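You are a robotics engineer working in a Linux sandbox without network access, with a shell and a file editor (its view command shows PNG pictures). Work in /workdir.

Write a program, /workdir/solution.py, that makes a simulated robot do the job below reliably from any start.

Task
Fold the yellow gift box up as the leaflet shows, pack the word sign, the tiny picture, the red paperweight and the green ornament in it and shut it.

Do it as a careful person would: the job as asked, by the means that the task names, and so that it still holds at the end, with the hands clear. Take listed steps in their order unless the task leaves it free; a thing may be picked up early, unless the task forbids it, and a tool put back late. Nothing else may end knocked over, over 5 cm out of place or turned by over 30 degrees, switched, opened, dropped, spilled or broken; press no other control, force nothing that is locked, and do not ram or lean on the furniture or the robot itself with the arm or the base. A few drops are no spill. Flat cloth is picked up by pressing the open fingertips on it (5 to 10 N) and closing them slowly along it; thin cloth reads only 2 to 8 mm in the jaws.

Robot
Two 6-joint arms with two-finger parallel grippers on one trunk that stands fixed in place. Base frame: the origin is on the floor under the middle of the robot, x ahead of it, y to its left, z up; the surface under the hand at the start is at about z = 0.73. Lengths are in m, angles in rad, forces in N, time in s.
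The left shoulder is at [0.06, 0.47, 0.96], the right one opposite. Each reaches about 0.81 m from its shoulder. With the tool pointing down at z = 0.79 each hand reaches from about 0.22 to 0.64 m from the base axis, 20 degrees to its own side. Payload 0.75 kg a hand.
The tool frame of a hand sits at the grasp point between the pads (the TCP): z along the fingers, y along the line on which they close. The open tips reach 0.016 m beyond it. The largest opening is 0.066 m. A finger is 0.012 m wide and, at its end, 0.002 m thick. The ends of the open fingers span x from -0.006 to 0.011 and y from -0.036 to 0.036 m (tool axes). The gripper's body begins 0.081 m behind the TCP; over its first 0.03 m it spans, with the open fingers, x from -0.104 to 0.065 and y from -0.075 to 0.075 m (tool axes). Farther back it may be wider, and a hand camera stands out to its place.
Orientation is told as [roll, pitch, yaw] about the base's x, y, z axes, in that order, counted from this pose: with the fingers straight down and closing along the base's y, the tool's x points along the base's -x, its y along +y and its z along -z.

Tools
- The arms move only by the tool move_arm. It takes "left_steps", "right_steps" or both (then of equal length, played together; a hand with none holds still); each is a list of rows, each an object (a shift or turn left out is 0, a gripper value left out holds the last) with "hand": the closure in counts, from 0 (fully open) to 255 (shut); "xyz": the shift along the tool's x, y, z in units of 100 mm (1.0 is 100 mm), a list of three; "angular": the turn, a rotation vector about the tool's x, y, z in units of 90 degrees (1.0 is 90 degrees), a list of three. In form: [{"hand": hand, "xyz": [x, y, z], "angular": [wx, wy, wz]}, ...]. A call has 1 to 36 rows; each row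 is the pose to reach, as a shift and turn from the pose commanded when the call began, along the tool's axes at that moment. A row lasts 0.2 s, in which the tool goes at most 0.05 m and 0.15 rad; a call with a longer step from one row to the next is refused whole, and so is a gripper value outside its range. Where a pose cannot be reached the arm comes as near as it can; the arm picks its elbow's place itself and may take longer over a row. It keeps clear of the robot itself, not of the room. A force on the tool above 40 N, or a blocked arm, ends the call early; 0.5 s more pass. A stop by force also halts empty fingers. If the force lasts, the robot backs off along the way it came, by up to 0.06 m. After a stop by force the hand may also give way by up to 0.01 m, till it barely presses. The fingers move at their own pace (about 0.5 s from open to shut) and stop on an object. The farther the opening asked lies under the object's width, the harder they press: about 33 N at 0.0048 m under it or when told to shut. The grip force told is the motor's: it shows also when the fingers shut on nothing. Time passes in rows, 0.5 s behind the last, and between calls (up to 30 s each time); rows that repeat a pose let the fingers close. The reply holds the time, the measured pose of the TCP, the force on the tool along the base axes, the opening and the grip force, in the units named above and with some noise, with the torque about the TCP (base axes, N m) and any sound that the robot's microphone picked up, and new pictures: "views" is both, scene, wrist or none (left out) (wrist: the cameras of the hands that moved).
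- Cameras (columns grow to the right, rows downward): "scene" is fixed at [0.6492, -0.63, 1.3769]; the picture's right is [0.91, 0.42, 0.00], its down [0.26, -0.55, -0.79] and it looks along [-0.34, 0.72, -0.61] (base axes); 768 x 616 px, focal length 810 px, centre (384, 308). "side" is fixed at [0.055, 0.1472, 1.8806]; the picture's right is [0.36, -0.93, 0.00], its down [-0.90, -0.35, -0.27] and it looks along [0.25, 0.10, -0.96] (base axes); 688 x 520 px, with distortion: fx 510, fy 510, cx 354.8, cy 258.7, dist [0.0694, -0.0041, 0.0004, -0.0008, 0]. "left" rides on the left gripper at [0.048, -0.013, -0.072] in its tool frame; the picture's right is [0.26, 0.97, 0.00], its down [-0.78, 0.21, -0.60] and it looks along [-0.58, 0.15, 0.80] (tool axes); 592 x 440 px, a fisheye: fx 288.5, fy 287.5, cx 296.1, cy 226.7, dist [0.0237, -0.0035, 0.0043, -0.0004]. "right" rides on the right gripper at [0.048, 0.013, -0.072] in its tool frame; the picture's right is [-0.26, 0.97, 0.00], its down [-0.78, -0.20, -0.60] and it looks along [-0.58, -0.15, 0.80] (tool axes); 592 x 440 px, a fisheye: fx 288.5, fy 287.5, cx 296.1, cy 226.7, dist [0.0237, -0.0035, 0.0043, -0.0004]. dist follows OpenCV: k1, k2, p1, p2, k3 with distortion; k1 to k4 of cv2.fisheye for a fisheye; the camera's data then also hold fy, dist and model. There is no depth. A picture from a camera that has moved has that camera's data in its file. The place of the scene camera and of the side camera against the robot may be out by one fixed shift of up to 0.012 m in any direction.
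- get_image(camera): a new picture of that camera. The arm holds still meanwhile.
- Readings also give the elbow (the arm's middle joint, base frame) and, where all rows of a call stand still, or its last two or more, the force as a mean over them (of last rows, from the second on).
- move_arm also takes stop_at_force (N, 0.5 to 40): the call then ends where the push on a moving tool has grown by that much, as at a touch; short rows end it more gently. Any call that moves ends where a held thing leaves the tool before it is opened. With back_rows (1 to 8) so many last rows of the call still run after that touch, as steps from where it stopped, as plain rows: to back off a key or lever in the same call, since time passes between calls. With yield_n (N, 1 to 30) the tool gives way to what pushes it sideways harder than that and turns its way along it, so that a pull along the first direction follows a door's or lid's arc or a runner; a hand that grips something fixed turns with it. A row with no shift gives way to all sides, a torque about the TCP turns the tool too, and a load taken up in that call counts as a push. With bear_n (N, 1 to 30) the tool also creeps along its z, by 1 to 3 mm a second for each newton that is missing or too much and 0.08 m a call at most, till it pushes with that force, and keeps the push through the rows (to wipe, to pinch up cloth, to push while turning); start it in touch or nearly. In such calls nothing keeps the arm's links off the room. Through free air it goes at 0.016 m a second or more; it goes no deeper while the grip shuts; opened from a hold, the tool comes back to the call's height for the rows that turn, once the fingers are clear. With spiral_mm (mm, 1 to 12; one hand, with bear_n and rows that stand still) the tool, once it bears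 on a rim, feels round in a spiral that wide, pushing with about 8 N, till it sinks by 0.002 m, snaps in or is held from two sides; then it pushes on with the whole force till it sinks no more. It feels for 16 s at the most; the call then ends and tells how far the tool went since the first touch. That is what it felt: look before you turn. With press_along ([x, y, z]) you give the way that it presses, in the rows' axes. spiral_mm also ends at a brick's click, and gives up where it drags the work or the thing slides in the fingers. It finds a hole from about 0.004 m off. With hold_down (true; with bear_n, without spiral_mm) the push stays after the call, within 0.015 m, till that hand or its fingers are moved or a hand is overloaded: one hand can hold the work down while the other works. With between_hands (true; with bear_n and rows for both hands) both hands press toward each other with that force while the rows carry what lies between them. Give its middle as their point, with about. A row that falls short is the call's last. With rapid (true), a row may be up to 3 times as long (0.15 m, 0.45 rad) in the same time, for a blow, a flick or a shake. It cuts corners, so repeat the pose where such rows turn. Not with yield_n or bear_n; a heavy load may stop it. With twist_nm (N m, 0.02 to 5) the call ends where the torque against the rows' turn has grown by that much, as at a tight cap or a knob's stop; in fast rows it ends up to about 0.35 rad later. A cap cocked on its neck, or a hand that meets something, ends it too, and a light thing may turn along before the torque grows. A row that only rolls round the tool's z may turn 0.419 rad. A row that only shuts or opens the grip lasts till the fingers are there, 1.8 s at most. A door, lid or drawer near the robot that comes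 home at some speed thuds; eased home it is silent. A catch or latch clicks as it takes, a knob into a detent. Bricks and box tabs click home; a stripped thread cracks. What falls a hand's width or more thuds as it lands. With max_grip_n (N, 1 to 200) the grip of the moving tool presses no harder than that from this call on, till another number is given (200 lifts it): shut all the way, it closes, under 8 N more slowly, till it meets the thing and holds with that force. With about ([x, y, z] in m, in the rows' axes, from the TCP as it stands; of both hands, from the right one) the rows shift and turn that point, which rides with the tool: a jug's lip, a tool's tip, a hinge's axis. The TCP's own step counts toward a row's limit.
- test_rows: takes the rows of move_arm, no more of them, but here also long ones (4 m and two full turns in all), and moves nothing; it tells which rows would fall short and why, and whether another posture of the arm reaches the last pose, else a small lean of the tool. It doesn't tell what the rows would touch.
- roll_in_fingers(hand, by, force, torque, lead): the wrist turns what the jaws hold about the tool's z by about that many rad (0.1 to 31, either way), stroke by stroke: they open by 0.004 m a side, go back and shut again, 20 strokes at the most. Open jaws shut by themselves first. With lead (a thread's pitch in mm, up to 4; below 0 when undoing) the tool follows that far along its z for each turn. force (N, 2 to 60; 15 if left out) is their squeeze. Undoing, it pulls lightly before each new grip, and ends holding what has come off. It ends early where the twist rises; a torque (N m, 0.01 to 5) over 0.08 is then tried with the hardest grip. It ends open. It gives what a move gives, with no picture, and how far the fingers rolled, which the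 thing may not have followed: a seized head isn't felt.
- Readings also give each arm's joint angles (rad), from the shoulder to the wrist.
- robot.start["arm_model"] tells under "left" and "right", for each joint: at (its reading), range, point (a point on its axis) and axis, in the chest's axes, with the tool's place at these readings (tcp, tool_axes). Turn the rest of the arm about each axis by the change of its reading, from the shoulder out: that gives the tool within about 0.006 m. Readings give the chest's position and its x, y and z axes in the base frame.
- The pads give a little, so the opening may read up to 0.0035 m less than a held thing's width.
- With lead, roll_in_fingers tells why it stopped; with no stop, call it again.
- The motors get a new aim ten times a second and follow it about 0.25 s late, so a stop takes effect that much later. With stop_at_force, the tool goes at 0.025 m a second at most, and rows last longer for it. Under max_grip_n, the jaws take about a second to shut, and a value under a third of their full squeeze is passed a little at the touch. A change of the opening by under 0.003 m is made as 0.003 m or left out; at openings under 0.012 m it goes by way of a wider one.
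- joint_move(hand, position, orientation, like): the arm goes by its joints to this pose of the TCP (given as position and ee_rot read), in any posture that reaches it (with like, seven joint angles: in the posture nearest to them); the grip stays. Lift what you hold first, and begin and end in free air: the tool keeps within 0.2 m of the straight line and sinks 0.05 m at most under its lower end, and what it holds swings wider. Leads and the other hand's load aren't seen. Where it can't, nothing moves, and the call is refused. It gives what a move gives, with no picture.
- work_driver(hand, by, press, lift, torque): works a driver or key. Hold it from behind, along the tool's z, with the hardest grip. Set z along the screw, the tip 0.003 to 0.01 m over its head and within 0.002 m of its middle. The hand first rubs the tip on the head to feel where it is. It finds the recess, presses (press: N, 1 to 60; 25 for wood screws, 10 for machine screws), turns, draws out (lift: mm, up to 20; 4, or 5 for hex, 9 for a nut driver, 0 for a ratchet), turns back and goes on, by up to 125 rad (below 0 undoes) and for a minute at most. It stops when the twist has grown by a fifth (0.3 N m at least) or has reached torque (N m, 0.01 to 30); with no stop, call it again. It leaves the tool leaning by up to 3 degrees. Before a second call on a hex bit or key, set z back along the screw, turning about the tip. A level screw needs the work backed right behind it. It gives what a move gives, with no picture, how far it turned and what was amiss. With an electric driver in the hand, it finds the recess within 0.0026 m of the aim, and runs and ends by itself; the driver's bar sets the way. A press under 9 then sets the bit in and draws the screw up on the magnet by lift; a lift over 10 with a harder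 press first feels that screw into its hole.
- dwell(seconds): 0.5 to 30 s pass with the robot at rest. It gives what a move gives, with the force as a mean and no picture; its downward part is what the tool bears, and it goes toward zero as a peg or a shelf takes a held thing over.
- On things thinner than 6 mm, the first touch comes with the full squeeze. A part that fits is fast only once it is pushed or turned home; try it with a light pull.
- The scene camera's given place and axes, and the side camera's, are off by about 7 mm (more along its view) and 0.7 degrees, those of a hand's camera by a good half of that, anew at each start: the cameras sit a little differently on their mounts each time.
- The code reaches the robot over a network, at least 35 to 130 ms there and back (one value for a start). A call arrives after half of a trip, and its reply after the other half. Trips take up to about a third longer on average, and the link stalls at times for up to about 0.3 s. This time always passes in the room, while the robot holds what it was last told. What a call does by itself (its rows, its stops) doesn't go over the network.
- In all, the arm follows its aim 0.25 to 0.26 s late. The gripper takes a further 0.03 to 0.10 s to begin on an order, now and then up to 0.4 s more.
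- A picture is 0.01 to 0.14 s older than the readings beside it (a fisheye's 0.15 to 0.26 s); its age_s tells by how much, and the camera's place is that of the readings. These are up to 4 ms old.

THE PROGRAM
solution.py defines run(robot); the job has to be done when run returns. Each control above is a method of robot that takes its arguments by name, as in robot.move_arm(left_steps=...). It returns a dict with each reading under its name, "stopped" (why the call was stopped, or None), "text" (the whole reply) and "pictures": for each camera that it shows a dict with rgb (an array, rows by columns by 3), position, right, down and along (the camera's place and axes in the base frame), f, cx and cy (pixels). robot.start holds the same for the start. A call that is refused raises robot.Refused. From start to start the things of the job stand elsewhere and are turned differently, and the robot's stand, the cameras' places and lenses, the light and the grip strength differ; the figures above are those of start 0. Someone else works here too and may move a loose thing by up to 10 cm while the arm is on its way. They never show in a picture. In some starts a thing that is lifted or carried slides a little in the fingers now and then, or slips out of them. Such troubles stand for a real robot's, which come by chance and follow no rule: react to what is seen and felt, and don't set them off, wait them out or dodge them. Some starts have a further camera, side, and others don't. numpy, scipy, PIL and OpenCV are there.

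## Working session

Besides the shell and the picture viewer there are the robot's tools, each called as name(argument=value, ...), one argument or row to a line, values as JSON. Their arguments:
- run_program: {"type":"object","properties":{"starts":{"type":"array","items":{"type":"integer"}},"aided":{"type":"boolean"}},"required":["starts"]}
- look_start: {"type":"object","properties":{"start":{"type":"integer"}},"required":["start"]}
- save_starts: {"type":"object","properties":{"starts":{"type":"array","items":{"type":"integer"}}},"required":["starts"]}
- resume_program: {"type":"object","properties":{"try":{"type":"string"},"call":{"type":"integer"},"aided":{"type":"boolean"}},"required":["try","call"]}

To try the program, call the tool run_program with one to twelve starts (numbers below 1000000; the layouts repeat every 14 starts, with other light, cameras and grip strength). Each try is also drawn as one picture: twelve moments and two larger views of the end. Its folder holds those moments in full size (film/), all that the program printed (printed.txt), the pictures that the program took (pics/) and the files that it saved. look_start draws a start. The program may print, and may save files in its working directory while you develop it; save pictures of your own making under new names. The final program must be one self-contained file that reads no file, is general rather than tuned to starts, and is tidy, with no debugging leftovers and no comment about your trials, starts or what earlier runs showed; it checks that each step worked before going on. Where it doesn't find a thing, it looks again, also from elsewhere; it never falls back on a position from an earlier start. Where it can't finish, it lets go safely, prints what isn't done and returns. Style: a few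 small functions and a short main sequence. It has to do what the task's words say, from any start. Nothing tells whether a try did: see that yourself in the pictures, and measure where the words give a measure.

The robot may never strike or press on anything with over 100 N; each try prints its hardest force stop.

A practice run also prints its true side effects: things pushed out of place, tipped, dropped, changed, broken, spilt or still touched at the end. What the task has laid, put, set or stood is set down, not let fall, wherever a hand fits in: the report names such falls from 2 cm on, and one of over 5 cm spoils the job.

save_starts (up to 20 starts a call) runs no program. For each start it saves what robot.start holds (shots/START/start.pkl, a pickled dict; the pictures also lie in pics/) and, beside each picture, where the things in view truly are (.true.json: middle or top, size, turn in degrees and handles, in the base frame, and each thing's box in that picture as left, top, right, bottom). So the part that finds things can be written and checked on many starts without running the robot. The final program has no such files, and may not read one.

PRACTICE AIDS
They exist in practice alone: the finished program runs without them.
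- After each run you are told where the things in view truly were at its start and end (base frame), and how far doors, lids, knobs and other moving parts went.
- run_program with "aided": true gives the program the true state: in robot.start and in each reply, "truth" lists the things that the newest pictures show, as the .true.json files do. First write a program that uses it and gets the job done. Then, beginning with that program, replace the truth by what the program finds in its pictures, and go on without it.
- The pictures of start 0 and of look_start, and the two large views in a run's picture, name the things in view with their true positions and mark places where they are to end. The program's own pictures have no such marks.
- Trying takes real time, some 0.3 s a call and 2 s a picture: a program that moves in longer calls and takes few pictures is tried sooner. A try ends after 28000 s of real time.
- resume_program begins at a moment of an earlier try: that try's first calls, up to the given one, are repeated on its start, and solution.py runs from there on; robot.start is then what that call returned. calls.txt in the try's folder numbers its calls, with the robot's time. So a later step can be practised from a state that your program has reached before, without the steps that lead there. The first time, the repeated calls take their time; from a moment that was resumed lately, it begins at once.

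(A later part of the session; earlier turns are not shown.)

```bash
cd /workdir && cat ops.py
```

```text
from track import *
import itertools, copy
def lean(way,tilt,back=None):
    """Fingers tilted from straight down towards way."""
    way=unit(way); return aim(way*sin(tilt)-Z*cos(tilt),way if back is None else back)
def outward(arm,box,p=(0,0,0)):
    v=box.T[:3,:3].T@(box.point(p)-shoulder(arm.name)); return unit([v[0],v[1],0])
def park(g,arm): g.fly(arm,pose([0.30,-0.30*SIDE[arm.name],0.98],DOWN))
def snap(g,arm): v=View(g.picture(arm.name),arm,g.reply); prepare(v,g.arms); return v
def look(g,arm,target,height=0.2,tilt=5,swing=0,roll=0):
    """A view of a point on the table from the hand's camera, that high above it."""
    v=(target-shoulder(arm.name))*(1,1,0); R=turn(unit(v),np.radians(roll))@lean(rz(np.radians(swing))@v,tilt)
    ray=R@[-sin(18),0,cos(18)]; T=pose(target+ray*height/ray[2]-R@[0.048,0,-0.072],R)
    wrist=T[:3,3]-0.2*R[:,2]-shoulder(arm.name); far=np.hypot(*wrist[:2])
    T[:2,3]-=wrist[:2]/far*max(0,far-np.sqrt(0.575**2-wrist[2]**2))
    g.fly(arm,T,grip=0,rest=2); return snap(g,arm)
def survey(g):
    box,_=find_blank([View(p) for p in g.robot.start['pictures'].values()]); views=[]; park(g,g.right)
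    for n,arm in enumerate(g.arms):
        for i,spot in enumerate([(.25,5,0,0),(.18,0,50,15),(.17,10,-50,-15),(.16,-10+20*n,0,25),(.16,15,20,-25),(.16,0,-20,0)]):
            views.append(look(g,arm,box.point((0,30-60*n,0)),*spot))
            if n==i==0: box,_=find_blank(views,box)
            box=fit(box,views,arms=g.arms[:n+1],radii=(40,30,20,12,6,3,2) if i==0 else (20,10,5,2))
            print('(%d %.2f %.2f)'%(box.edges,box.share,box.rms),end=' ')
        print((arm.offset*1e3).round(),(arm.mount*1e3).round()); park(g,arm)
    return box
def locate(g,box,creases=(),p=(0,0,0),arm=None,**spot):
    if g.robot is None: return box
    view=look(g,arm or g.left,box.point(p),**spot); box=track(box,[view],creases)
    if creases: box=max([track(Box(box.x,box.y,box.yaw,{**box.angles,creases[0]:box.angles[creases[0]]+d}),[view],creases,(.002,.01,12)) for d in (0,-15,15)],key=lambda b:b.share)
    g.est=box
    print('  seen %.4f %.4f %.1f'%(box.x,box.y,np.degrees(box.yaw)),{c:round(box.angles[c]) for c in creases},'(%d %.2f)'%(box.edges,box.share),'true',g.info(),g.angles())
    return box
def toe(R, y=0.0):
    """The lowest point of a fingertip whose inner face is y from the middle."""
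    return np.array([-6 * np.clip(R[2, 0] * 20, -1, 1), y - 2 * np.clip(R[2, 1] * 5, -1, 1) * (y == 0), 16])
def rise(g, arm, mm=70, **options):
    T = arm.pose; g.go(arm, T, rest=0, step=6); g.go(arm, pose(Z * mm / 1000) @ T, step=20, **options)
def descend(g, arm, T, grip, way=Z):
    """Flies to above the pose and comes down to 5 mm over it."""
    above = lambda mm: pose(way * mm / 1000) @ T
    g.fly(arm, above(75), grip=grip); g.go(arm, above(20)); g.go(arm, above(5), step=5)
def bear(g, arm, poses, forces, point, **options):
    Q = arm.orders(poses, forces, point); g.play({arm: Q + Q[-1:]}, **options)
def hold(g, arm, T, point, force=20, against=np.zeros(3)):
    descend(g, arm, T, 255)
    bear(g, arm, [pose(Z * h / 1000) @ T for h in (3, 1, 0, 0, 0, 0, 0, 0)], [-Z * force * t + against * u for t, u in ((0, 0), (0, 0), (0.2, 0), (0.5, 0), (0.8, 0), (1, 0), (1, 0.5), (1, 1))], point)
def walls(box):
    P = np.vstack(box.rims()); return cKDTree(np.vstack([P[P[:, 2] > TABLE + 0.012], [0, 0, 0]]))
def distance(tree, P): return min(tree.query(P, distance_upper_bound=0.06)[0].min(), 0.06) * 1000
def holds(arm, box, spots):
    """Ways for the arm to press on one of the spots, the best first: (worth, pose, point of the finger, hull)."""
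    found = []; tree = walls(box)
    for rank, p in enumerate(spots):
        for tilt, swing, spin in itertools.product((10, 25, 40), (0, -35, 35, -70, 70), (0, -45, 45, 90)):
            R = lean(rz(np.radians(swing)) @ outward(arm, box), tilt) @ rz(np.radians(spin))
            T = box.tool((*p, CARD), R, toe(R)); P, room = sweep(arm, [T, pose(Z * 0.075) @ T])
            if room > 3: found.append((min(room, 25, 2 * distance(tree, P)) - rank - tilt / 15 - abs(swing) / 70 - abs(spin) / 90, T, toe(R), P[:len(P) // 2], (p, tilt, swing, spin)))
    return sorted(found, key=lambda h: -h[0])
def tilted(box, y, angle):
    """The move that tips the box about its line at y so that the other end rises."""
    T = box.T @ pose((0, y / 1000, 0)); return T @ pose((0, 0, 0), rx(-np.sign(y) * np.radians(angle))) @ inv(T)
def pinches(arm, box, spots, moves):
    """Ways for the arm to pinch a wall at one of the spots and move it, the best first."""
    found = []
    for (rank, (name, p)), more, flip, cant in itertools.product(enumerate(spots), (0, 8), (1, -1), (0, -20, 20, -35, 35, -50, 50)):
        if name == 'front' and more: continue
        T = pinch(box, name, p, -PANELS[name][2], flip, cant, {name: 88 + more})
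        if name == 'front': T = pose(box.way(Y * 0.0035)) @ pinch(box, name, p, Y, flip, cant, {name: 90 - more})
        P, room = sweep(arm, [M @ T for M in moves] + [T @ pose(-Z * 0.06)], 30)
        if room > 3: found.append((min(room, 25) - rank - abs(cant) / 15 - more / 3, T, None, P[:len(P) // (len(moves) + 1)], (name, p, more, flip, cant)))
    return sorted(found, key=lambda h: -h[0])
def clamp(g, arm, T, opening=46):
    descend(g, arm, T, counts(opening), -T[:3, 2]); g.go(arm, T, step=3); g.go(arm, T, grip=255, rest=3, free=False); print('  grip %.1f' % arm.opening)
def unclamp(g, arm):
    T = arm.pose; g.go(arm, T, grip=counts(30), rest=2, free=False); g.go(arm, T @ pose(-Z * 0.07))
def plan(g, box, options, spots):
    """Picks an arm, one of the options (cost, what, poses, opening) for it, and a hold for the other arm, with most room."""
    best = (0,)
    for arm, other in (g.arms, g.arms[::-1]):
        swept = [(min(room, 25) - cost, what, P) for cost, what, poses, opening in options for P, room in [sweep(arm, poses, opening)]]
        swept = sorted((s for s in swept if s[0] > best[0]), key=lambda s: -s[0])[:12]
        grips = (spots(other) if callable(spots) else holds(other, box, spots)) if swept else []
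        for worth, what, P in swept:
            tree = cKDTree(P)
            for value, T, point, H, how in grips:
                if min(worth, value) + (worth + value) / 10 <= best[0]: break
                score = min(worth, value, distance(tree, H) - 12) + (worth + value) / 10
                if score > best[0]: best = (score, arm, what, other, T, point, how)
    if len(best) == 1: raise Trouble('the hands cannot both reach the box')
    print('  plan %.0f'%best[0], best[1].name, best[2][-1], 'hold', best[6]); return best[1:6]
class Flap:
    """A flap that lies on the table, worked at one place along its crease."""
    def __init__(self, name, along, length=None):
        _, point, way, outline = PANELS[name]; self.inward = -way; self.along = np.abs(np.cross(Z, way))
        self.crease = np.array([*point, CARD / 2]) + self.along * along
        self.length = length or ((np.array(outline) - point) @ way[:2]).max()
    def out(self, angle): return Z * sin(angle) - self.inward * cos(angle)
    def under(self, angle, radius): return self.crease + self.out(angle) * radius - self.out(angle + 90) * CARD / 2
    def axes(self, tilt, cant, flip): return lean(self.inward, tilt, self.along * flip) @ ry(np.radians(cant))
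def lift_pose(box, flap, R, angle, opening=66, out=0):
    point = np.array([0, -opening / 2 * np.sign(R[:, 1] @ flap.inward), 16])
    return box.tool(flap.under(angle, flap.length + out), R, point), point
def lift(g, arm, box, flap, R, least, most):
    """Raises a flat flap by its edge: the closing finger finds the edge, the arm presses on it and takes it up by friction."""
    start, point = lift_pose(box, flap, R, 0, out=4)
    descend(g, arm, start, 0); bear(g, arm, [pose(Z * h / 1000) @ start for h in (3, 1, 0, -1)], [-Z * f for f in (0, 0, 1, 3)], point)
    def where(t):
        p=box.place(arm,point*(1,arm.opening/66,1))-flap.crease; u=-p@flap.inward
        print(t,'r%.1f z%.1f a%.0f o%.0f F%s'%(np.hypot(u,p[2])-flap.length,p[2]+1.5,np.degrees(np.arctan2(p[2]+1.5,u)),arm.opening,(-np.array([box.way(flap.inward),Z])@arm.force).round()),end=';'); return p
    where('  down'); floor = box.place(arm, point)[2]
    arm.grip = 255; bear(g, arm, [pose(-Z / 1000) @ start] * 10, [-Z * 3] * 10, point, max_grip_n=4.5); where('  seat')
    opening = arm.opening; seat = box.place(arm, point * (1, opening / 66, 1)); nominal, flap = flap, copy.copy(flap); arm.goal = arm.q; shift = np.zeros(3)
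    flap.crease = flap.crease + (*seat[:2], floor) - flap.under(0, flap.length); held = 0
    for angles, seconds in ((np.r_[0, 0, 0:8.1:1], 0), (np.r_[9.5:14.1:1.5], 10), (np.r_[16:21:2], 10), (np.r_[22:27:2], 5), (np.r_[29:36:3], 0)):
        path = [lift_pose(box, flap, R, a, opening) for a in angles]
        bear(g, arm, [T for T, _ in path], [box.way(flap.out(a + 90) * (min(a, 20) / 6 - 1.5) - flap.out(a) * min(least + a / 4, most)) for a in angles], path[0][1])
        if seconds: g.wait(seconds)
        where('  up')
        if opening - arm.opening > 22: break
        held = angles[-1]; edge = box.place(arm, point * (1, arm.opening / 66, 1)); shift = flap.inward * (flap.inward @ (edge - nominal.under(held, flap.length)))
    T = arm.pose; g.go(arm, T, grip=0, rest=2, free=False, max_grip_n=200)
    g.go(arm, pose(box.way(-flap.inward * 0.012)) @ T, step=8); rise(g, arm, 40, views='wrist'); print('->',g.angles(),g.info())
    return held, shift
def side_path(flap):
    """Where the fingertip goes to push a side wall up and far over, and the force that it needs."""
    return [(np.maximum(flap.under(a, flap.length) - flap.out(max(a, 72)) * min(10, 5 + a / 12), (-999, -999, 0.8)),
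             flap.out(a + 90) * np.interp(a, (0, 80, 130, 152), (0, 4, 5, 10)) + flap.inward * np.interp(a, (30, 80), (6, 0))) for a in np.r_[7, 7, 12:153:10]]
def front_path(flap):
    """Where the fingertip goes to stand the front wall up, and the force that it needs."""
    edge = [(flap.under(a, flap.length) - Z * min(10, 6 + a / 5), flap.inward * 4) for a in np.r_[5, 5, 8:24:3]]
    return edge + [(flap.crease - flap.inward * d + Z * 24, flap.inward * np.interp(d, (1.5, 30), (7, 3))) for d in np.linspace(68, 1.5, 11)]
def fold_poses(box, flap, R, path): 
    point = toe(R, -18 * np.sign(R[:, 1] @ flap.inward)); return [box.tool(p, R, point) for p, _ in path(flap)], point
def fold(g, arm, box, flap, R, path, seconds):
    """Gets a finger under a raised flap, pushes it over and holds it there so that the crease sets."""
    poses, point = fold_poses(box, flap, R, path); start = pose(box.way(-flap.inward * 0.008)) @ poses[0]; forces = [box.way(f) for _, f in path(flap)]
    descend(g, arm, start, counts(36)); g.go(arm, start, step=3, free=False)
    bear(g, arm, [blend(start, poses[0], 0.5), poses[0]] + poses, [np.zeros(3), forces[0] / 3] + forces, point)
    print('  folded',(box.place(arm,point)-apply(inv(box.T)@poses[-1],point/1000)*1000).round(1),end=' '); g.wait(seconds); g.see(arm.name); print(g.angles(),end=' ')
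    back = pose(box.way(Z * 0.008 - flap.inward * 0.03)) @ poses[-1]
    g.go(arm, back, pose(Z * 0.07) @ back, step=10, views='wrist'); print('->',g.angles(),g.info())
def plan_flap(g, box, name, places, spots, path, length=None):
    options = []
    for (rank, (first, then)), flip in itertools.product(enumerate(places), (1, -1)):
        lifted, pushed = Flap(name, first, length), Flap(name, then, length); R = lifted.axes(7, 0, flip)
        up = [lift_pose(box, lifted, R, a, 50)[0] for a in (0, 35)]; over = fold_poses(box, pushed, R, path)[0]
        options.append((rank, (lifted, pushed, R, (first, then, flip)), up + over[::4] + over[-1:], 45))
    return plan(g, box, options, spots)
def raise_flap(g, box, name, places, spots, path, force=(6, 9), length=None):
    arm, (lifted, pushed, R, _), other, T, point = plan_flap(g, box, name, places, spots, path, length)
    park(g, arm); hold(g, other, T, point, 22, against=box.way(-lifted.inward * 5)); print('  holder', other.force)
    held = 0
    for _ in range(3):
        held, shift = lift(g, arm, box, lifted, R, force[0], force[int(held < 14)]); print('  held',held,shift.round(1))
        box = Box(*box.point(shift)[:2], box.yaw, box.angles)
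        if held > 25 or g.robot is None: break
    fold(g, arm, box, pushed, R, path, 20); park(g, arm); rise(g, other); park(g, other)
def pinch(box, name, spot, into, flip, cant, angles):
    """The tool's pose with the fingertips at a spot of a panel, entered along into, at these crease angles."""
    M = folded({**box.angles, **angles})[name]
    return box.tool(apply(M, (*spot, CARD / 2)), M[:3, :3] @ aim(into, np.cross(into, Z) * flip) @ ry(np.radians(cant)))
def ear_path(box, name, R):
    side = PANELS[name][0]; s = side[1]; end = np.sign(PANELS[name][2][1])
    first = box.angles.get(name, 0); steps = [(first, 24), (first, 12)] + [(a, 3) for a in np.linspace(first, 130, 15)]; places = [folded({side: min(90, box.angles[side] + 4), name: a})[name] for a, _ in steps]
    return [box.tool(apply(M, (97 * s, 101 * end, -off)), R) for M, (_, off) in zip(places, steps)], [box.way(M[:3, 2]) * max(a, 0) / 80 for M, (a, _) in zip(places, steps)]
def plan_ear(g, box, name):
    options = []; s = name[1]; end = np.sign(PANELS[name][2][1])
    for swing, tilt, spin in itertools.product((0, -20, 20, -35), (40, 30, 50), (0, 180)):
        R = lean(rz(np.radians(swing * s * end)) @ Y * -end, tilt) @ rz(np.radians(spin))
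        options.append((abs(tilt - 40) / 5 + abs(swing) / 5, (R, (swing, tilt, spin)), ear_path(box, name, R)[0][::8], 0))
    return plan(g, box, options, [(0, -20 * end), (-35 * s, -20 * end), (0, -45 * end), (-35 * s, -45 * end), (0, 10 * end)])
def fold_ear(g, box, name):
    arm, (R, _), other, T, point = plan_ear(g, box, name); park(g, arm); hold(g, other, T, point, 18)
    poses, forces = ear_path(box, name, R); descend(g, arm, poses[0], 255, -poses[0][:3, 2]); g.go(arm, poses[0], step=3)
    bear(g, arm, poses[:8], forces[:8], TIP); g.see(arm.name); print('  ',g.angles(),end=' ')
    bear(g, arm, poses[8:], forces[8:], TIP); g.wait(10); g.see(arm.name); print('  ',g.angles(),end=' ')
    g.go(arm, *poses[-2:-8:-1], step=8, rest=0); rise(g, arm, 50, views='wrist'); print('->',g.angles(),g.info()); park(g, arm); rise(g, other); park(g, other)
STAND = [(100, 3), (72, 3), (69, 9), (65, 15), (58, 22), (48, 27), (36, 29), (24, 29), (14, 28), (7, 27), (2.5, 27), (2.5, 27)]
ROLL = [(-140, 42, 60, 0, 0), (-122, 52, 60, 0, 0), (-106, 62, 60, 1, 0), (-92, 69, 60, 2, 0), (-78, 72, 60, 3, 0), (-65, 72, 60, 3, 1), (-53, 68, 60, 3, 2), (-44, 61, 60, 3, 3), (-38, 52, 60, 2, 4),
        (-36, 44, 60, 1, 5), (-36, 37, 56, 0, 6), (-38, 31, 48, 0, 6), (-42, 25, 38, 0, 6), (-47, 20, 30, 0, 5), (-53, 17, 22, 0, 4), (-59, 16, 15, 0, 2), (-62, 16, 10, 0, 1)]
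def roll_path(box, x, flip, tilt):
    """The tool's poses while the leading finger rolls the inner wall over and down and the other one backs the front wall."""
    poses = []
    for y, z, opening, _, _ in ROLL:
        R = lean(Y, tilt + np.interp(opening, (10, 40), (0, 12)), X * flip); poses.append(box.tool((x, y, z), R, (0, opening / 2 * np.sign(R[1, 1]), 16)))
    return poses
def plan_front(g, box):
    for s in (-1, 1):
        options = []
        for x, flip, last, swing in itertools.product((45, 30), (1, -1), (0, 4, 8), (0, -20, 20)):
            R = lean(rz(np.radians(swing)) @ Y, 45); push = [box.tool((x * s, -70.6 - d, z), R, toe(R)) for d, z in STAND]; roll = roll_path(box, x * s, flip, last)
            options.append((last / 1.5 + abs(swing) / 10 + (45 - x) / 5, (push, toe(R), roll, (x * s, flip, last, swing)), push[::3] + [blend(push[-1], roll[0], 0.5)] + roll[::4], 60))
        try: return plan(g, box, options, lambda arm: pinches(arm, box, [(('side', s), (104 * s, y)) for y in (20, 40)], [np.eye(4), tilted(box, 230, 6)]))
        except Trouble: pass
    raise Trouble('no')
def work(g, arm, poses, forces, point, other, T, press=14, grips=None, **options):
    """Moves one hand against the forces while the other presses the box down and holds against them."""
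    orders = {arm: arm.orders(poses, forces, point), other: other.orders([T] * len(poses), [-F * (1, 1, 0) - Z * press for F in forces])}
    g.play({a: Q + Q[-1:] for a, Q in orders.items()}, grips=grips, **options)
    if grips: arm.grip = grips[-1]
def fold_front(g, box):
    arm, (push, point, roll, _), other, T, _ = plan_front(g, box); park(g, arm); clamp(g, other, T)
    g.go(other, tilted(box, 230, 6) @ T, step=5, free=False)
    descend(g, arm, push[0], 255, -push[0][:3, 2]); g.go(arm, push[0], push[1], step=5, free=False, views='both'); print(g.angles(),g.info(),box.place(other),box.place(arm))
    g.go(other, T, step=5, free=False); bear(g, other, [T] * 3, [-Z * f for f in (5, 10, 14)], TIP)
    work(g, arm, push[2:], [box.way(Y * f) for f in np.linspace(0, 6.5, len(push) - 2)], point, other, T); g.wait(20); g.see(arm.name); print(g.angles(),g.info(),box.place(arm),box.place(other))
    work(g, arm, push[-2:5:-1] + [pose(box.way(-Y * d)) @ push[-1] for d in (0.055, 0.075)], [box.way(Y * f) for f in (6, 4, 2, 1, 0, 0, 0)], point, other, T)
    g.go(arm, roll[0], grip=counts(60), views='wrist'); print(g.angles(),g.info())
    for k in range(1,len(roll),2):
        rows=ROLL[k:k+2]; work(g, arm, roll[k:k+2], [box.way(Y * r[3] - Z * r[4]) for r in rows], TIP, other, T, grips=[counts(r[2]) if r[2]>12 else 255 for r in rows], views='wrist')
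        print('  %.0f'%arm.opening,g.angles(),(box.place(arm)-apply(inv(box.T)@roll[k:k+2][-1],TIP/1000)*1000).round(0),box.place(other).round(0))
    g.wait(3); g.see(arm.name); print('  %.1f'%arm.opening,g.angles()); g.go(arm, roll[-1], grip=counts(30), free=False, rest=2); rise(g, arm, 60, views='wrist'); print('->',g.angles(),g.info()); park(g, arm); unclamp(g, other); park(g, other)
def carry(g, arm, box, goal, name, spots):
    """Moves the box by a standing wall, pinched at one of the spots."""
    along = np.cross(Z, PANELS[name][2]); best = (0,)
    for (rank, p), more, flip, cant in itertools.product(enumerate(spots), (0, 10), (1, -1), (0, -20, 20, -35, 35)):
        M = folded({name: max(90, box.angles[name]) + more})[name]
        R = aim(-M[:3, :3] @ PANELS[name][2], along * flip) @ ry(np.radians(cant)); A, B = (b.tool(apply(M, (*p, CARD / 2)), R) for b in (box, goal))
        room = min(20, sweep(arm, [blend(A, B, t) for t in np.linspace(0, 1, 7)], 40)[1]) - abs(cant) / 10 - rank - more / 3
        if room > best[0]: best = (room, A, B)
    if len(best) == 1: raise Trouble('the box cannot be moved there')
    _, A, B = best; descend(g, arm, A, 110); g.go(arm, A, step=3); g.go(arm, A, grip=255, rest=3, free=False)
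    g.go(arm, pose(Z * 0.002) @ A, pose(Z * 0.002) @ B, B, step=10, free=False); g.go(arm, B, grip=110, rest=2, free=False); rise(g, arm, 60)
    return Box(goal.x, goal.y, goal.yaw, box.angles)

def front_holds(box, moves): return lambda arm: pinches(arm, box, [('front', (x, -92)) for x in (30, 0, 55)], moves)
def plan_lid(g, box):
    options = []
    for swing, tilt, spin in itertools.product((-30, -50, -70), (45, 35), (0, 180)):
        R = lean(rz(np.radians(swing)) @ X, tilt) @ rz(np.radians(spin)); arc = [(-125, 135, 2), (-98, 135, 2)] + [(-98 + a / 12, 135 - a / 10, a) for a in range(9, 109, 9)]
        poses = [box.tool((x, 70.6 + r * cos(a), r * sin(a)), R, toe(R)) for x, r, a in arc]
        options.append((abs(swing + 30) / 10 + (45 - tilt) / 3 + spin / 90, (poses, (swing, tilt, spin)), poses[::3] + poses[-1:], 0))
    return plan(g, box, options, front_holds(box, [np.eye(4), tilted(box, -72, 15)]))
def raise_lid(g, box):
    arm, (poses, _), other, T, _ = plan_lid(g, box); park(g, arm); clamp(g, other, T)
    g.go(other, tilted(box, -72, 17) @ T, step=5, free=False)
    descend(g, arm, poses[0], 255, -poses[0][:3, 2]); g.go(arm, *poses[:2], step=5, free=False, views='wrist'); print(g.angles(),g.info())
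    g.go(other, T, step=5, free=False); bear(g, other, [T] * 3, [-Z * f for f in (4, 8, 12)], TIP)
    g.go(arm, *poses[2:], free=False); g.wait(10); g.see(arm.name); print(g.angles(),g.info())
    g.go(arm, *poses[-2:-7:-1], rest=0); g.go(arm, poses[-6] @ pose(-Z * 0.08), views='wrist'); print('->',g.angles(),g.info()); park(g, arm); unclamp(g, other); park(g, other)
def plan_flap_turn(g, box, name, most=120, cants=(25, 35)):
    _, crease, way, _ = PANELS[name]; options = []; s = way[0]
    for cant, flip, lower in itertools.product(cants if s else (0, 20, -20, 35), (1, -1), (0, -15, 15, 30)):
        spot, into = ((103 * s, 210), (-s * sin(cant), -cos(cant), 0)) if s else ((0, 257), (sin(cant), -cos(cant), 0))
        turns = [pinch(box, name, spot, into, flip, 0, {name: a, 'back': box.angles['back'] - lower * min(a, 60) / 60}) for a in np.linspace(0, most, 16)]
        options.append((abs(cant - cants[0] * abs(s)) / 5 + abs(lower) / 5, (turns, (cant, flip, lower)), [turns[0] @ pose(-Z * 0.06)] + turns[::3], 20))
    return plan(g, box, options, front_holds(box, [np.eye(4)]))
def turn_flap(g, box, name, most=120, cants=(25, 35)):
    arm, (turns, _), other, T, _ = plan_flap_turn(g, box, name, most, cants); park(g, arm); clamp(g, other, T); bear(g, other, [T] * 3, [-Z * f for f in (4, 8, 12)], TIP)
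    new = locate(g, box, ['back', 'lid'], (0, 120, 60), height=.22); M = lambda b: b.T @ np.diag([1e-3, 1e-3, 1e-3, 1]) @ folded(b.angles)['lid']; turns = [M(new) @ inv(M(box)) @ T for T in turns]
    clamp(g, arm, turns[0], 66); g.go(arm, *turns[1:], free=False)
    g.wait(10); g.see(arm.name); print('  %.1f'%arm.opening,g.angles(),g.info())
    g.go(arm, *turns[-2:int(len(turns)*.55):-1], free=False); unclamp(g, arm); g.see(arm.name); print('->',g.angles(),g.info()); park(g, arm); unclamp(g, other); park(g, other)
def iron_tuck(g, box):
    M = folded(box.angles)['lid']; options = []; steps = [(d, 30) for d in np.linspace(22, -34, 9)] + [(-35, 20), (-35, 11)]
    for cant, flip in itertools.product((0, 15, -15, 30), (1, -1)):
        into = np.array([sin(cant), -cos(cant), 0]); R = M[:3, :3] @ aim(into, np.cross(into, Z) * flip)
        poses = [box.tool(apply(M, (0, 241 + d, o / 2 - np.interp(d, (-25, -5), (1.5, 8)))), R) for d, o in steps]
        options.append((abs(cant) / 5, (poses, (cant, flip)), [poses[0] @ pose(-Z * 0.07)] + poses[::5], 30))
    arm, (poses, _), other, T, _ = plan(g, box, options, front_holds(box, [np.eye(4)])); park(g, arm); clamp(g, other, T); bear(g, other, [T] * 3, [-Z * f for f in (4, 8, 12)], TIP)
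    way = box.way(M[:3, 1]); descend(g, arm, poses[0], counts(30), -poses[0][:3, 2]); g.go(arm, poses[0], step=3,views='wrist'); print(g.angles(),g.info(),arm.opening)
    Q = arm.orders(poses, [-way * f for f in (0, 1, 2, 4, 4, 4, 4, 3, 2, 1, 0)]); g.play({arm: Q[:9] + Q[8:9]}, views='wrist'); print(g.angles(),g.info(),arm.opening)
    arm.grip = counts(steps[-1][1]); g.play({arm: Q[9:] + Q[-1:] * 2}); g.wait(10); g.see(arm.name); print(g.angles(),g.info(),arm.opening)
    g.go(arm, poses[8], grip=counts(45), free=False, rest=2); g.go(arm, poses[0] @ pose(-Z * 0.05), views='wrist'); print('->',g.angles(),g.info()); park(g, arm); unclamp(g, other); park(g, other)
def iron_path(box, name, cant, flip):
    parent, crease, way, _ = PANELS[name]; M = folded(box.angles)[parent]; s = name[1]
    up, depth, steps = (Y, 205, [(d, 28) for d in np.linspace(34, -25, 9)] + [(-26, 18), (-26, 13)]) if parent == 'lid' else (X * s, 102, [(d, 32) for d in np.linspace(34, -28, 9)] + [(-29, 25), (-29, 20)])
    into = -up * cos(cant) - way * sin(cant); R = M[:3, :3] @ aim(into, np.cross(into, Z) * flip)
    return [box.tool(apply(M, np.r_[crease, o / 2 - np.interp(d, (-25, -5), (1.5, 7))] + way * d + up * depth), R) for d, o in steps], steps
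def plan_iron(g, box, name, spots):
    options = []
    for cant, flip in itertools.product((15, 0, 30, -15, 45), (1, -1)):
        poses, steps = iron_path(box, name, cant, flip)
        options.append((abs(cant - 15) / 5, (poses, steps, (cant, flip)), [poses[0] @ pose(-Z * 0.07)] + poses[::5], 28))
    return plan(g, box, options, spots)
def iron(g, box, name, spots, force=4):
    arm, (poses, steps, _), other, T, point = plan_iron(g, box, name, spots); park(g, arm); hold(g, other, T, point, 20); way = box.way(folded(box.angles)[PANELS[name][0]][:3, :3] @ PANELS[name][2])
    descend(g, arm, poses[0], counts(steps[0][1]), -poses[0][:3, 2]); g.go(arm, poses[0], step=3)
    Q = arm.orders(poses, [-way * f * force / 4 for f in (0, 0, 1, 2, 4, 4, 4, 3, 2, 1, 0)]); g.play({arm: Q[:9] + Q[8:9]}, views='wrist'); print(g.angles(),g.info(),arm.opening)
    arm.grip = counts(steps[-1][1]); g.play({arm: Q[9:] + Q[-1:] * 2}); g.wait(10); g.see(arm.name); print(g.angles(),g.info(),arm.opening)
    g.go(arm, poses[8], grip=counts(36), free=False, rest=2); g.go(arm, *poses[7:2:-1], rest=0); g.go(arm, poses[3] @ pose(-Z * 0.09), views='wrist'); print('->',g.angles(),g.info()); park(g, arm); rise(g, other); park(g, other)
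def shift(g, box, goal, spots):
    moves = [blend(box.T, goal.T, t) @ inv(box.T) for t in np.linspace(0, 1, 5)]
    ways = [(h[0], arm, h[1], h[4]) for arm in g.arms for h in pinches(arm, box, spots, moves)[:1]]
    _, arm, T, how = max(ways, key=lambda w: w[0]); print('  shift', arm.name, how); clamp(g, arm, T)
    g.go(arm, *[pose(Z * 0.002) @ M @ T for M in moves], moves[-1] @ T, step=10, free=False); unclamp(g, arm); park(g, arm)
    return Box(goal.x, goal.y, goal.yaw, box.angles)
def tell(g, box):
    for k,n in (('back','back wall'),('lid','lid')): box.angles[k]=g.truth[n]['now']
    if g.robot is None: box.angles.update(back=45,lid=-4)

def plan_shut(g, box):
    options = []
    for x, tilt, swing, spin in itertools.product((-15, -35), (20, 30), (0, 30, 60), (0, 90, -90)):
        R = lean(rz(np.radians(swing)) @ -Y, tilt) @ rz(np.radians(spin)); top = apply(folded(box.angles)['lid'], (x, 241, 0))
        steps = [(np.interp(a, (80, 115), (68, 91)), a) for a in np.r_[80:161:8, 164:181:2]]
        poses = [box.tool(p, R, toe(R)) for p in [top + (0, 35, -18), top + (0, 8, -14)] + [apply(folded({'back': b, 'lid': a - b})['lid'], (x, 220, 0)) for b, a in steps]]
        options.append((abs(tilt - 20) / 5 + swing / 30, (poses, toe(R), (x, tilt, swing, spin)), poses[::4] + poses[-1:], 0))
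    def horns(arm):
        found = []
        for x, tilt, flip, cant in itertools.product((25, 45, 0), (35, 30, 42), (1, -1), (0, 20, -20)):
            R = lean(Y, tilt, X * flip) @ ry(np.radians(cant)); point = np.array([0, 11 * np.sign(R[1, 1]), 8.0]); T = box.tool((x, -62, 42), R, point); P, room = sweep(arm, [T, T @ pose(-Z * 0.06)], 22)
            if room > 3: found.append((min(room, 25) - abs(cant) / 5 - abs(38 - tilt) / 2 - abs(x - 25) / 20, T, point, P[:len(P) // 2], (x, tilt, flip, cant)))
        return sorted(found, key=lambda h: -h[0])
    return plan(g, box, options, horns)
def shut(g, box):
    arm, (poses, point, _), other, T, horn = plan_shut(g, box); park(g, arm)
    H = [h for h in pinches(other, box, [(('side', 1), (108, -40))], [np.eye(4)]) if h[4][2] == 0 and box.way(Y) @ h[1][:3, 2] > .5][0]; print(H[4])
    clamp(g, other, H[1]); bear(g, other, [H[1]] * 3, [-Z * f for f in (4, 8, 12)], TIP)
    descend(g, arm, poses[0], 255)
    def tell_(t=''): g.see(other.name); g.see(); print(t, g.angles(), g.info(), box.place(arm, point).round(), box.place(other, horn).round())
    bear(g, arm, poses[1:10], [Z * 0] * 9, point); tell_('up'); g.wait(10); unclamp(g, other); tell_('free'); g.mark('half')
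    descend(g, other, T, counts(22), -T[:3, 2]); bear(g, other, [T] * 4, [-Z * f for f in (0, 1, 2, 3)], horn); tell_('horn')
    for a, b, f in ((10, 12, 2), (12, 15, 4), (15, 17, 6)):
        bear(g, arm, poses[a:b], [-Z * f] * (b - a), point); tell_(b)
    g.go(other, T @ pose(-Z * 0.03), T @ pose(-Z * 0.08), step=8, free=False); tell_('out')
    bear(g, arm, poses[17:] + poses[-1:], [-Z * 8] * (len(poses) - 16), point); g.wait(10); tell_('down')
    rise(g, arm); tell_('off'); g.wait(20); tell_('later')
```

```bash
cd /workdir && cat dev.py dry.py solution.py calls.py ov.py
```

```text
import pickle, copy, traceback
from rig import *
from scipy.spatial import cKDTree
from see import *
def _box(x,y,z,d=8):
    g=np.stack(np.meshgrid(*[np.linspace(a,b,max(2,int((b-a)/d)+1)) for a,b in (x,y,z)]),-1).reshape(-1,3); return g
BODY=np.vstack([_box((-22,18),(-77,77),(-100,-75)),_box((-40,22),(-32,32),(-215,-100),12),_box((-120,-40),(-23,23),(-140,-96),11),_box((18,65),(-22,22),(-95,-70),11)])
def cloud(name,q,opening):
    T,P,A=chain(name,q); F=[]
    for z in np.arange(16,-76,-6):
        t=min(1,(16-z)/64); F+=[(x*(6+21*t),s*(opening/2+y),z) for x in(-1,0,1) for s in(-1,1) for y in(4*t,2+26*t)]
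    return apply(T,np.vstack([F,BODY])/1e3),np.linspace(P[2],P[3],20)
def clear(a,b):
    (A,fa),(B,fb)=a,b; t=cKDTree(A)
    return 1e3*min(t.query(B)[0].min(),t.query(fb)[0].min()-.035,cKDTree(B).query(fa)[0].min()-.035,cKDTree(fa).query(fb)[0].min()-.07)
class Dev(Rig):
    def __init__(s,robot,run=None):
        super().__init__(robot); s.log=[]; s.truth={}; s.pics=[]; s.mem={}
        if run:
            L=pickle.load(open('/workdir/runs/%s/log.pkl'%run,'rb')); t=robot.start['time']
            k=max(i for i in range(len(L)) if abs(L[i]['time']-t)<=min(abs(l['time']-t) for l in L)+1e-6); s.log=L[:k+1]; print('restored',k,L[k]['time'],t,L[k].get('tag'))
            for a in s.arms: a.__dict__.update(L[k]['arms'][a.name])
            s.truth=L[k]['truth']; s.mem=L[k]['mem']; s.est=s.mem['box']
        else: s.note(robot.start)
    def note(s,r,tag=None):
        s.mem['box']=getattr(s,'est',None)
        for t in r.get('truth',[]): s.truth[t['name'].replace('yellow gift box ','')]=t
        s.log.append(dict(time=r.get('time',s.reply['time']),arms={a.name:dict(a.__dict__) for a in s.arms},truth=dict(s.truth),mem=copy.deepcopy(s.mem),tag=tag))
        if r.get('pictures'): s.pics.append(dict(s.log[-1],pictures=r['pictures'],reply={k:v for k,v in s.reply.items() if k not in('pictures','text','truth')},now=r.get('truth')))
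    def mark(s,tag): s.mem['box']=getattr(s,'est',None); s.log.append(dict(s.log[-1],arms={a.name:dict(a.__dict__) for a in s.arms},mem=copy.deepcopy(s.mem),tag=tag)); print('== %s at %.1f s'%(tag,s.log[-1]['time']))
    def take(s,r):
        super().take(r); s.note(r)
        extra=[l for l in r['text'].split('\n') if not l.strip().startswith(('left_','right_','time','chest','left joints','right joints','stops so far','hardest press'))]
        if extra: print('   >> %.0fs'%r['time'],' | '.join(extra)[:260])
        return r
    def play(s,orders,**kw):
        N=max(map(len,orders.values())); m=1e9
        for i in list(range(0,N,3))+[N-1]:
            m=min(m,clear(*[cloud(a.name,(orders[a][min(i,len(orders[a])-1)]-a.load-a.sag if a in orders else a.q)+a.offset,a.opening) for a in s.arms]))
        if m<12: print('   !! hands within %.0f mm at %.0fs'%(m,s.reply['time']))
        for a,Q in orders.items():
            Q=np.array(Q)
            if np.abs(Q[:,4]).min()<.15 or (Q<LIMIT[:,0]).any() or (Q>LIMIT[:,1]).any(): print('   !! joints',a.name,Q.min(0),Q.max(0))
        return s.send(orders,**kw)
    def send(s,orders,**kw): return Rig.play(s,orders,**kw)
    def picture(s,camera):
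        r=s.robot.get_image(camera=camera); s.note(r); return r['pictures'][camera]
    def see(s,cam='scene'): s.picture(cam); return s.angles()
    def angles(s): return ' '.join('%s=%.0f'%(''.join(w[0] for w in k.split()).upper() if k!='lid' else 'LID',t['now']) for k,t in sorted(s.truth.items()) if abs(t.get('now',0))>.5 and not any(w in k for w in getattr(s,'hide',())))
    def box(s):
        t=s.truth['yellow gift box']; return Box(*t['centre'][:2],np.radians(t['yaw']))
    def info(s):
        t=s.truth['yellow gift box']; return '%s %s tilt %s'%(t['centre'],t['yaw'],t['tilt'])
    def save(s): pickle.dump(s.log,open('log.pkl','wb')); pickle.dump(s.pics,open('pics.pkl','wb'))
def drive(robot,main,run=None):
    g=Dev(robot,run)
    try: main(g)
    except Exception as e: print('FAILED',repr(e),[(f.name,f.lineno) for f in traceback.extract_tb(e.__traceback__)])
    finally: g.save()

class Dry(Dev):
    """Follows the orders perfectly, to check plans offline."""
    def __init__(s,run,tag):
        L=pickle.load(open('/workdir/runs/%s/log.pkl'%run,'rb')); l=[l for l in L if l['tag']==tag][0]
        st=pickle.load(open('/workdir/shots/1/start.pkl','rb')); s.left,s.right=s.arms=[Arm(n,st) for n in SIDE]; s.robot=None; s.reply=dict(time=0)
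        for a in s.arms: a.__dict__.update(l['arms'][a.name])
        s.truth=l['truth']; s.mem=l['mem']; s.est=s.mem['box']; s.log=[l]
    def send(s,orders,**kw):
        for a in orders: a.q=a.goal; a.opening=66*(1-a.grip/255)
        s.reply['time']+=1
    def picture(s,c): pass
    def wait(s,t): pass
import sys,re; from dev import *; import solution
run=re.search(r"main,'(\w+)'",open('solution.py').read()).group(1)
solution.main(Dry(run,sys.argv[1]))
import sys; sys.path.insert(0,'/workdir')
from dev import *; from ops import *
def run(robot): drive(robot,main,'051_start1')
def main(g):
    g.hide=['front','top','inner','ear']; box=g.est; tell(g,box); box.angles['wing',-1]=82; box=locate(g,box); park(g,g.left)
    turn_flap(g,box,('wing',1),150,(30,25,20)); g.see(); box=g.est; tell(g,box); box.angles['wing',1]=85
    g.mark('wings')
    turn_flap(g,box,'tuck',125); g.see(); box=g.est; tell(g,box); box.angles['tuck']=72; box=locate(g,box,['back','lid'],(0,120,60),height=.22); park(g,g.left); g.mark('flaps')
    shut(g,box)
import sys,pickle,re
run=sys.argv[1]; L=pickle.load(open('runs/%s/log.pkl'%run,'rb')); C=[l for l in open('runs/%s/calls.txt'%run)]
for l in L:
    if l['tag']:
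        m=[c.strip()[:70] for c in C if re.search(r'\b%.1f\b'%l['time'],c) or re.search(r'\b%.1f\b'%(l['time']+.1),c)]
        print(l['tag'],round(l['time'],1),m)
from ops import *
import pickle, mont
def views(run):
    P=pickle.load(open('runs/%s/pics.pkl'%run,'rb')); st=pickle.load(open('shots/1/start.pkl','rb')); out=[]
    for p in P:
        for cam,pic in p['pictures'].items():
            a=None
            if cam in SIDE: a=Arm(cam,st); a.__dict__.update(p['arms'][cam])
            v=View(pic,a,p['reply']); v.rec=p; v.cam=cam; out.append(v)
    return out
def draw(v,box,col=(255,0,0),im=None):
    im=v.pic['rgb'][:,:,::-1].copy() if im is None else im
    for P in box.rims():
        for q in np.split(project(v.pic,v.camera(),P),2)[1:]: cv2.polylines(im,[(q*8).round().astype(np.int32)],True,col,1,cv2.LINE_AA,3)
    return im
from track import *
def load(run):
    V=views(run); st=pickle.load(open('shots/1/start.pkl','rb'))
    for v in V:
        arms=[]
        for n in SIDE:
            if v.arm and v.arm.name==n: arms.append(v.arm)
            else: a=Arm(n,st); a.__dict__.update(v.rec['arms'][n]); arms.append(a)
        prepare(v,arms)
    return V
KEY={'back wall':'back','lid':'lid','lid flap':'tuck','front wall':'front','wall top':'top','inner wall':'inner'}
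for s,w in ((-1,'left'),(1,'right')): KEY.update({w+' side':('side',s),w+' front ear':('front ear',s),w+' back ear':('back ear',s),w+' lid wing':('wing',s)})
def truth(v,off=(.006,.008,1)):
    T=v.rec['truth']; t=T['yellow gift box']
    return Box(t['centre'][0]+off[0],t['centre'][1]+off[1],np.radians(t['yaw']+off[2]),{k:T[n]['now'] for n,k in KEY.items() if n in T})
def dots(v,box):
    im=v.pic['rgb'][:,:,::-1].copy(); im[v.open<.5]//=2
    for p in visible(box,v)[1]: cv2.circle(im,tuple((p*8).round().astype(int).tolist()),8,(255,0,0),-1,cv2.LINE_AA,3)
    return im
```

```bash
cd /workdir && ls runs/054_start1 runs/054_start1/pics | head -80; cat runs/054_start1/printed.txt | tail -50; cat mont.py; cat start0/pics/000_scene.json | head -50
```

```text
runs/054_start1:
calls.txt
film
film.png
log.pkl
pics
pics.pkl
printed.txt
solution.py

runs/054_start1/pics:
545_scene.json
545_scene.png
547_left.json
547_left.png
557_left.json
557_left.png
566_left.json
566_left.png
571_left.json
571_left.png
576_scene.json
576_scene.png
585_left.json
585_left.png
593_left.json
593_left.png
597_left.json
597_left.png
602_scene.json
602_scene.png
604_left.json
604_left.png
617_right.json
617_right.png
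618_scene.json
618_scene.png
622_right.json
622_right.png
623_scene.json
623_scene.png
628_right.json
628_right.png
629_scene.json
629_scene.png
631_right.json
631_right.png
632_scene.json
632_scene.png
restored 488 1261.1 1261.2 wings
  seen 0.3295 0.1304 -17.6 {} (580 0.76) true [0.325, 0.124, 0.731] -19.0 tilt 0 BW=45 LLW=82 LS=90 LID=-4 LF=-1 RS=92
  plan 20 left (20, 1, 0) hold ('front', (30, -92), 0, 1, -20)
  grip 8.7
  seen 0.3290 0.1284 -17.7 {'back': 42, 'lid': -3} (833 0.76) true [0.325, 0.124, 0.731] -19.0 tilt 0 BW=45 LLW=82 LS=90 LID=-4 LF=-1 RS=92
  grip 2.0
  2.6 BW=45 LLW=82 LS=89 LID=-6 LF=-12 RLW=140 RS=92 [0.326, 0.124, 0.731] -19.0 tilt 0
-> BW=45 LLW=82 LS=89 LID=-4 LF=-1 RLW=83 RS=92 [0.326, 0.124, 0.731] -19.0 tilt 0
== wings at 1346.2 s
  plan 21 left (0, -1, 30) hold ('front', (30, -92), 0, 1, -20)
  grip 8.7
  seen 0.3285 0.1250 -17.1 {'back': 39, 'lid': 0} (903 0.76) true [0.324, 0.12, 0.731] -19.0 tilt 0 BW=42 LLW=82 LS=89 LID=-4 LF=-1 RLW=83 RS=92
  grip 2.0
  2.0 BW=13 LLW=82 LS=89 LID=-3 LF=123 RLW=83 RS=92 [0.325, 0.119, 0.731] -19.0 tilt 0
-> BW=13 LLW=82 LS=89 LID=-4 LF=73 RLW=83 RS=92 [0.324, 0.119, 0.731] -19.0 tilt 0
  seen 0.3280 0.1244 -17.3 {'back': 21, 'lid': -6} (1012 0.79) true [0.324, 0.119, 0.731] -19.0 tilt 0 BW=19 LLW=82 LS=89 LID=-4 LF=73 RLW=83 RS=92
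== flaps at 1417.2 s
  plan 27 left (-35, 30, 0, 0) hold (45, 35, 1, 0)
(('side', 1), (108, -40), 0, 1, -35)
  grip 0.0
up BW=22 LLW=83 LS=90 LID=46 LF=73 RLW=80 RS=90 [0.326, 0.13, 0.734] -12.0 tilt 3 [-36.  -7. 123.] [ 78. -36.  48.]
free BW=22 LLW=82 LS=90 LID=39 LF=73 RLW=77 RS=90 [0.322, 0.104, 0.731] -11.0 tilt 0 [-34.  -8. 120.] [ 74. -86.  82.]
== half at 1463.2 s
horn BW=22 LLW=82 LS=90 LID=42 LF=73 RLW=77 RS=90 [0.32, 0.121, 0.733] 5.0 tilt 1 [-33.  -9. 120.] [ 45. -67.  32.]
12 BW=22 LLW=84 LS=89 LID=47 LF=73 RLW=71 RS=88 [0.319, 0.114, 0.732] 10.0 tilt 0 [-28. -22. 109.] [ 51. -68.  32.]
   >> 1476s stopped in row 2 (left hand): the force on the tool passed its limit at 46 N (the readings are from after the stop); the commanded pose is now the measured one
FAILED Trouble('the arm was stopped by force') [('drive', 57), ('main', 9), ('shut', 316), ('bear', 44), ('play', 44), ('send', 45), ('play', 122)]
import cv2, numpy as np, sys
def mont(paths,out,cols=2,w=None,labels=None):
    ims=[cv2.imread(p) if isinstance(p,str) else p for p in paths]
    w=w or ims[0].shape[1]
    ims=[cv2.resize(i,(w,int(i.shape[0]*w/i.shape[1])),interpolation=cv2.INTER_AREA if w<i.shape[1] else cv2.INTER_CUBIC) for i in ims]
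    h=max(i.shape[0] for i in ims)
    ims=[np.pad(i,((0,h-i.shape[0]),(0,0),(0,0))) for i in ims]
    for k,(i,p) in enumerate(zip(ims,paths)):
        t=labels[k] if labels else (p.split('/')[-1][:-4] if isinstance(p,str) else str(k))
        cv2.putText(i,t,(4,16),0,0.55,(0,0,255),2)
    while len(ims)%cols: ims.append(np.zeros_like(ims[0]))
    cv2.imwrite(out,np.vstack([np.hstack(ims[i:i+cols]) for i in range(0,len(ims),cols)]))
if __name__=='__main__':
    mont(sys.argv[3:],'pics/m.png',int(sys.argv[1]),int(sys.argv[2]))
{"position": [0.6492, -0.63, 1.3769], "right": [0.906, 0.4233, 0.0], "down": [0.258, -0.5522, -0.7928], "along": [-0.3356, 0.7183, -0.6095], "f": 810.2, "cx": 384.0, "cy": 308.0, "age_s": 0.127}
```

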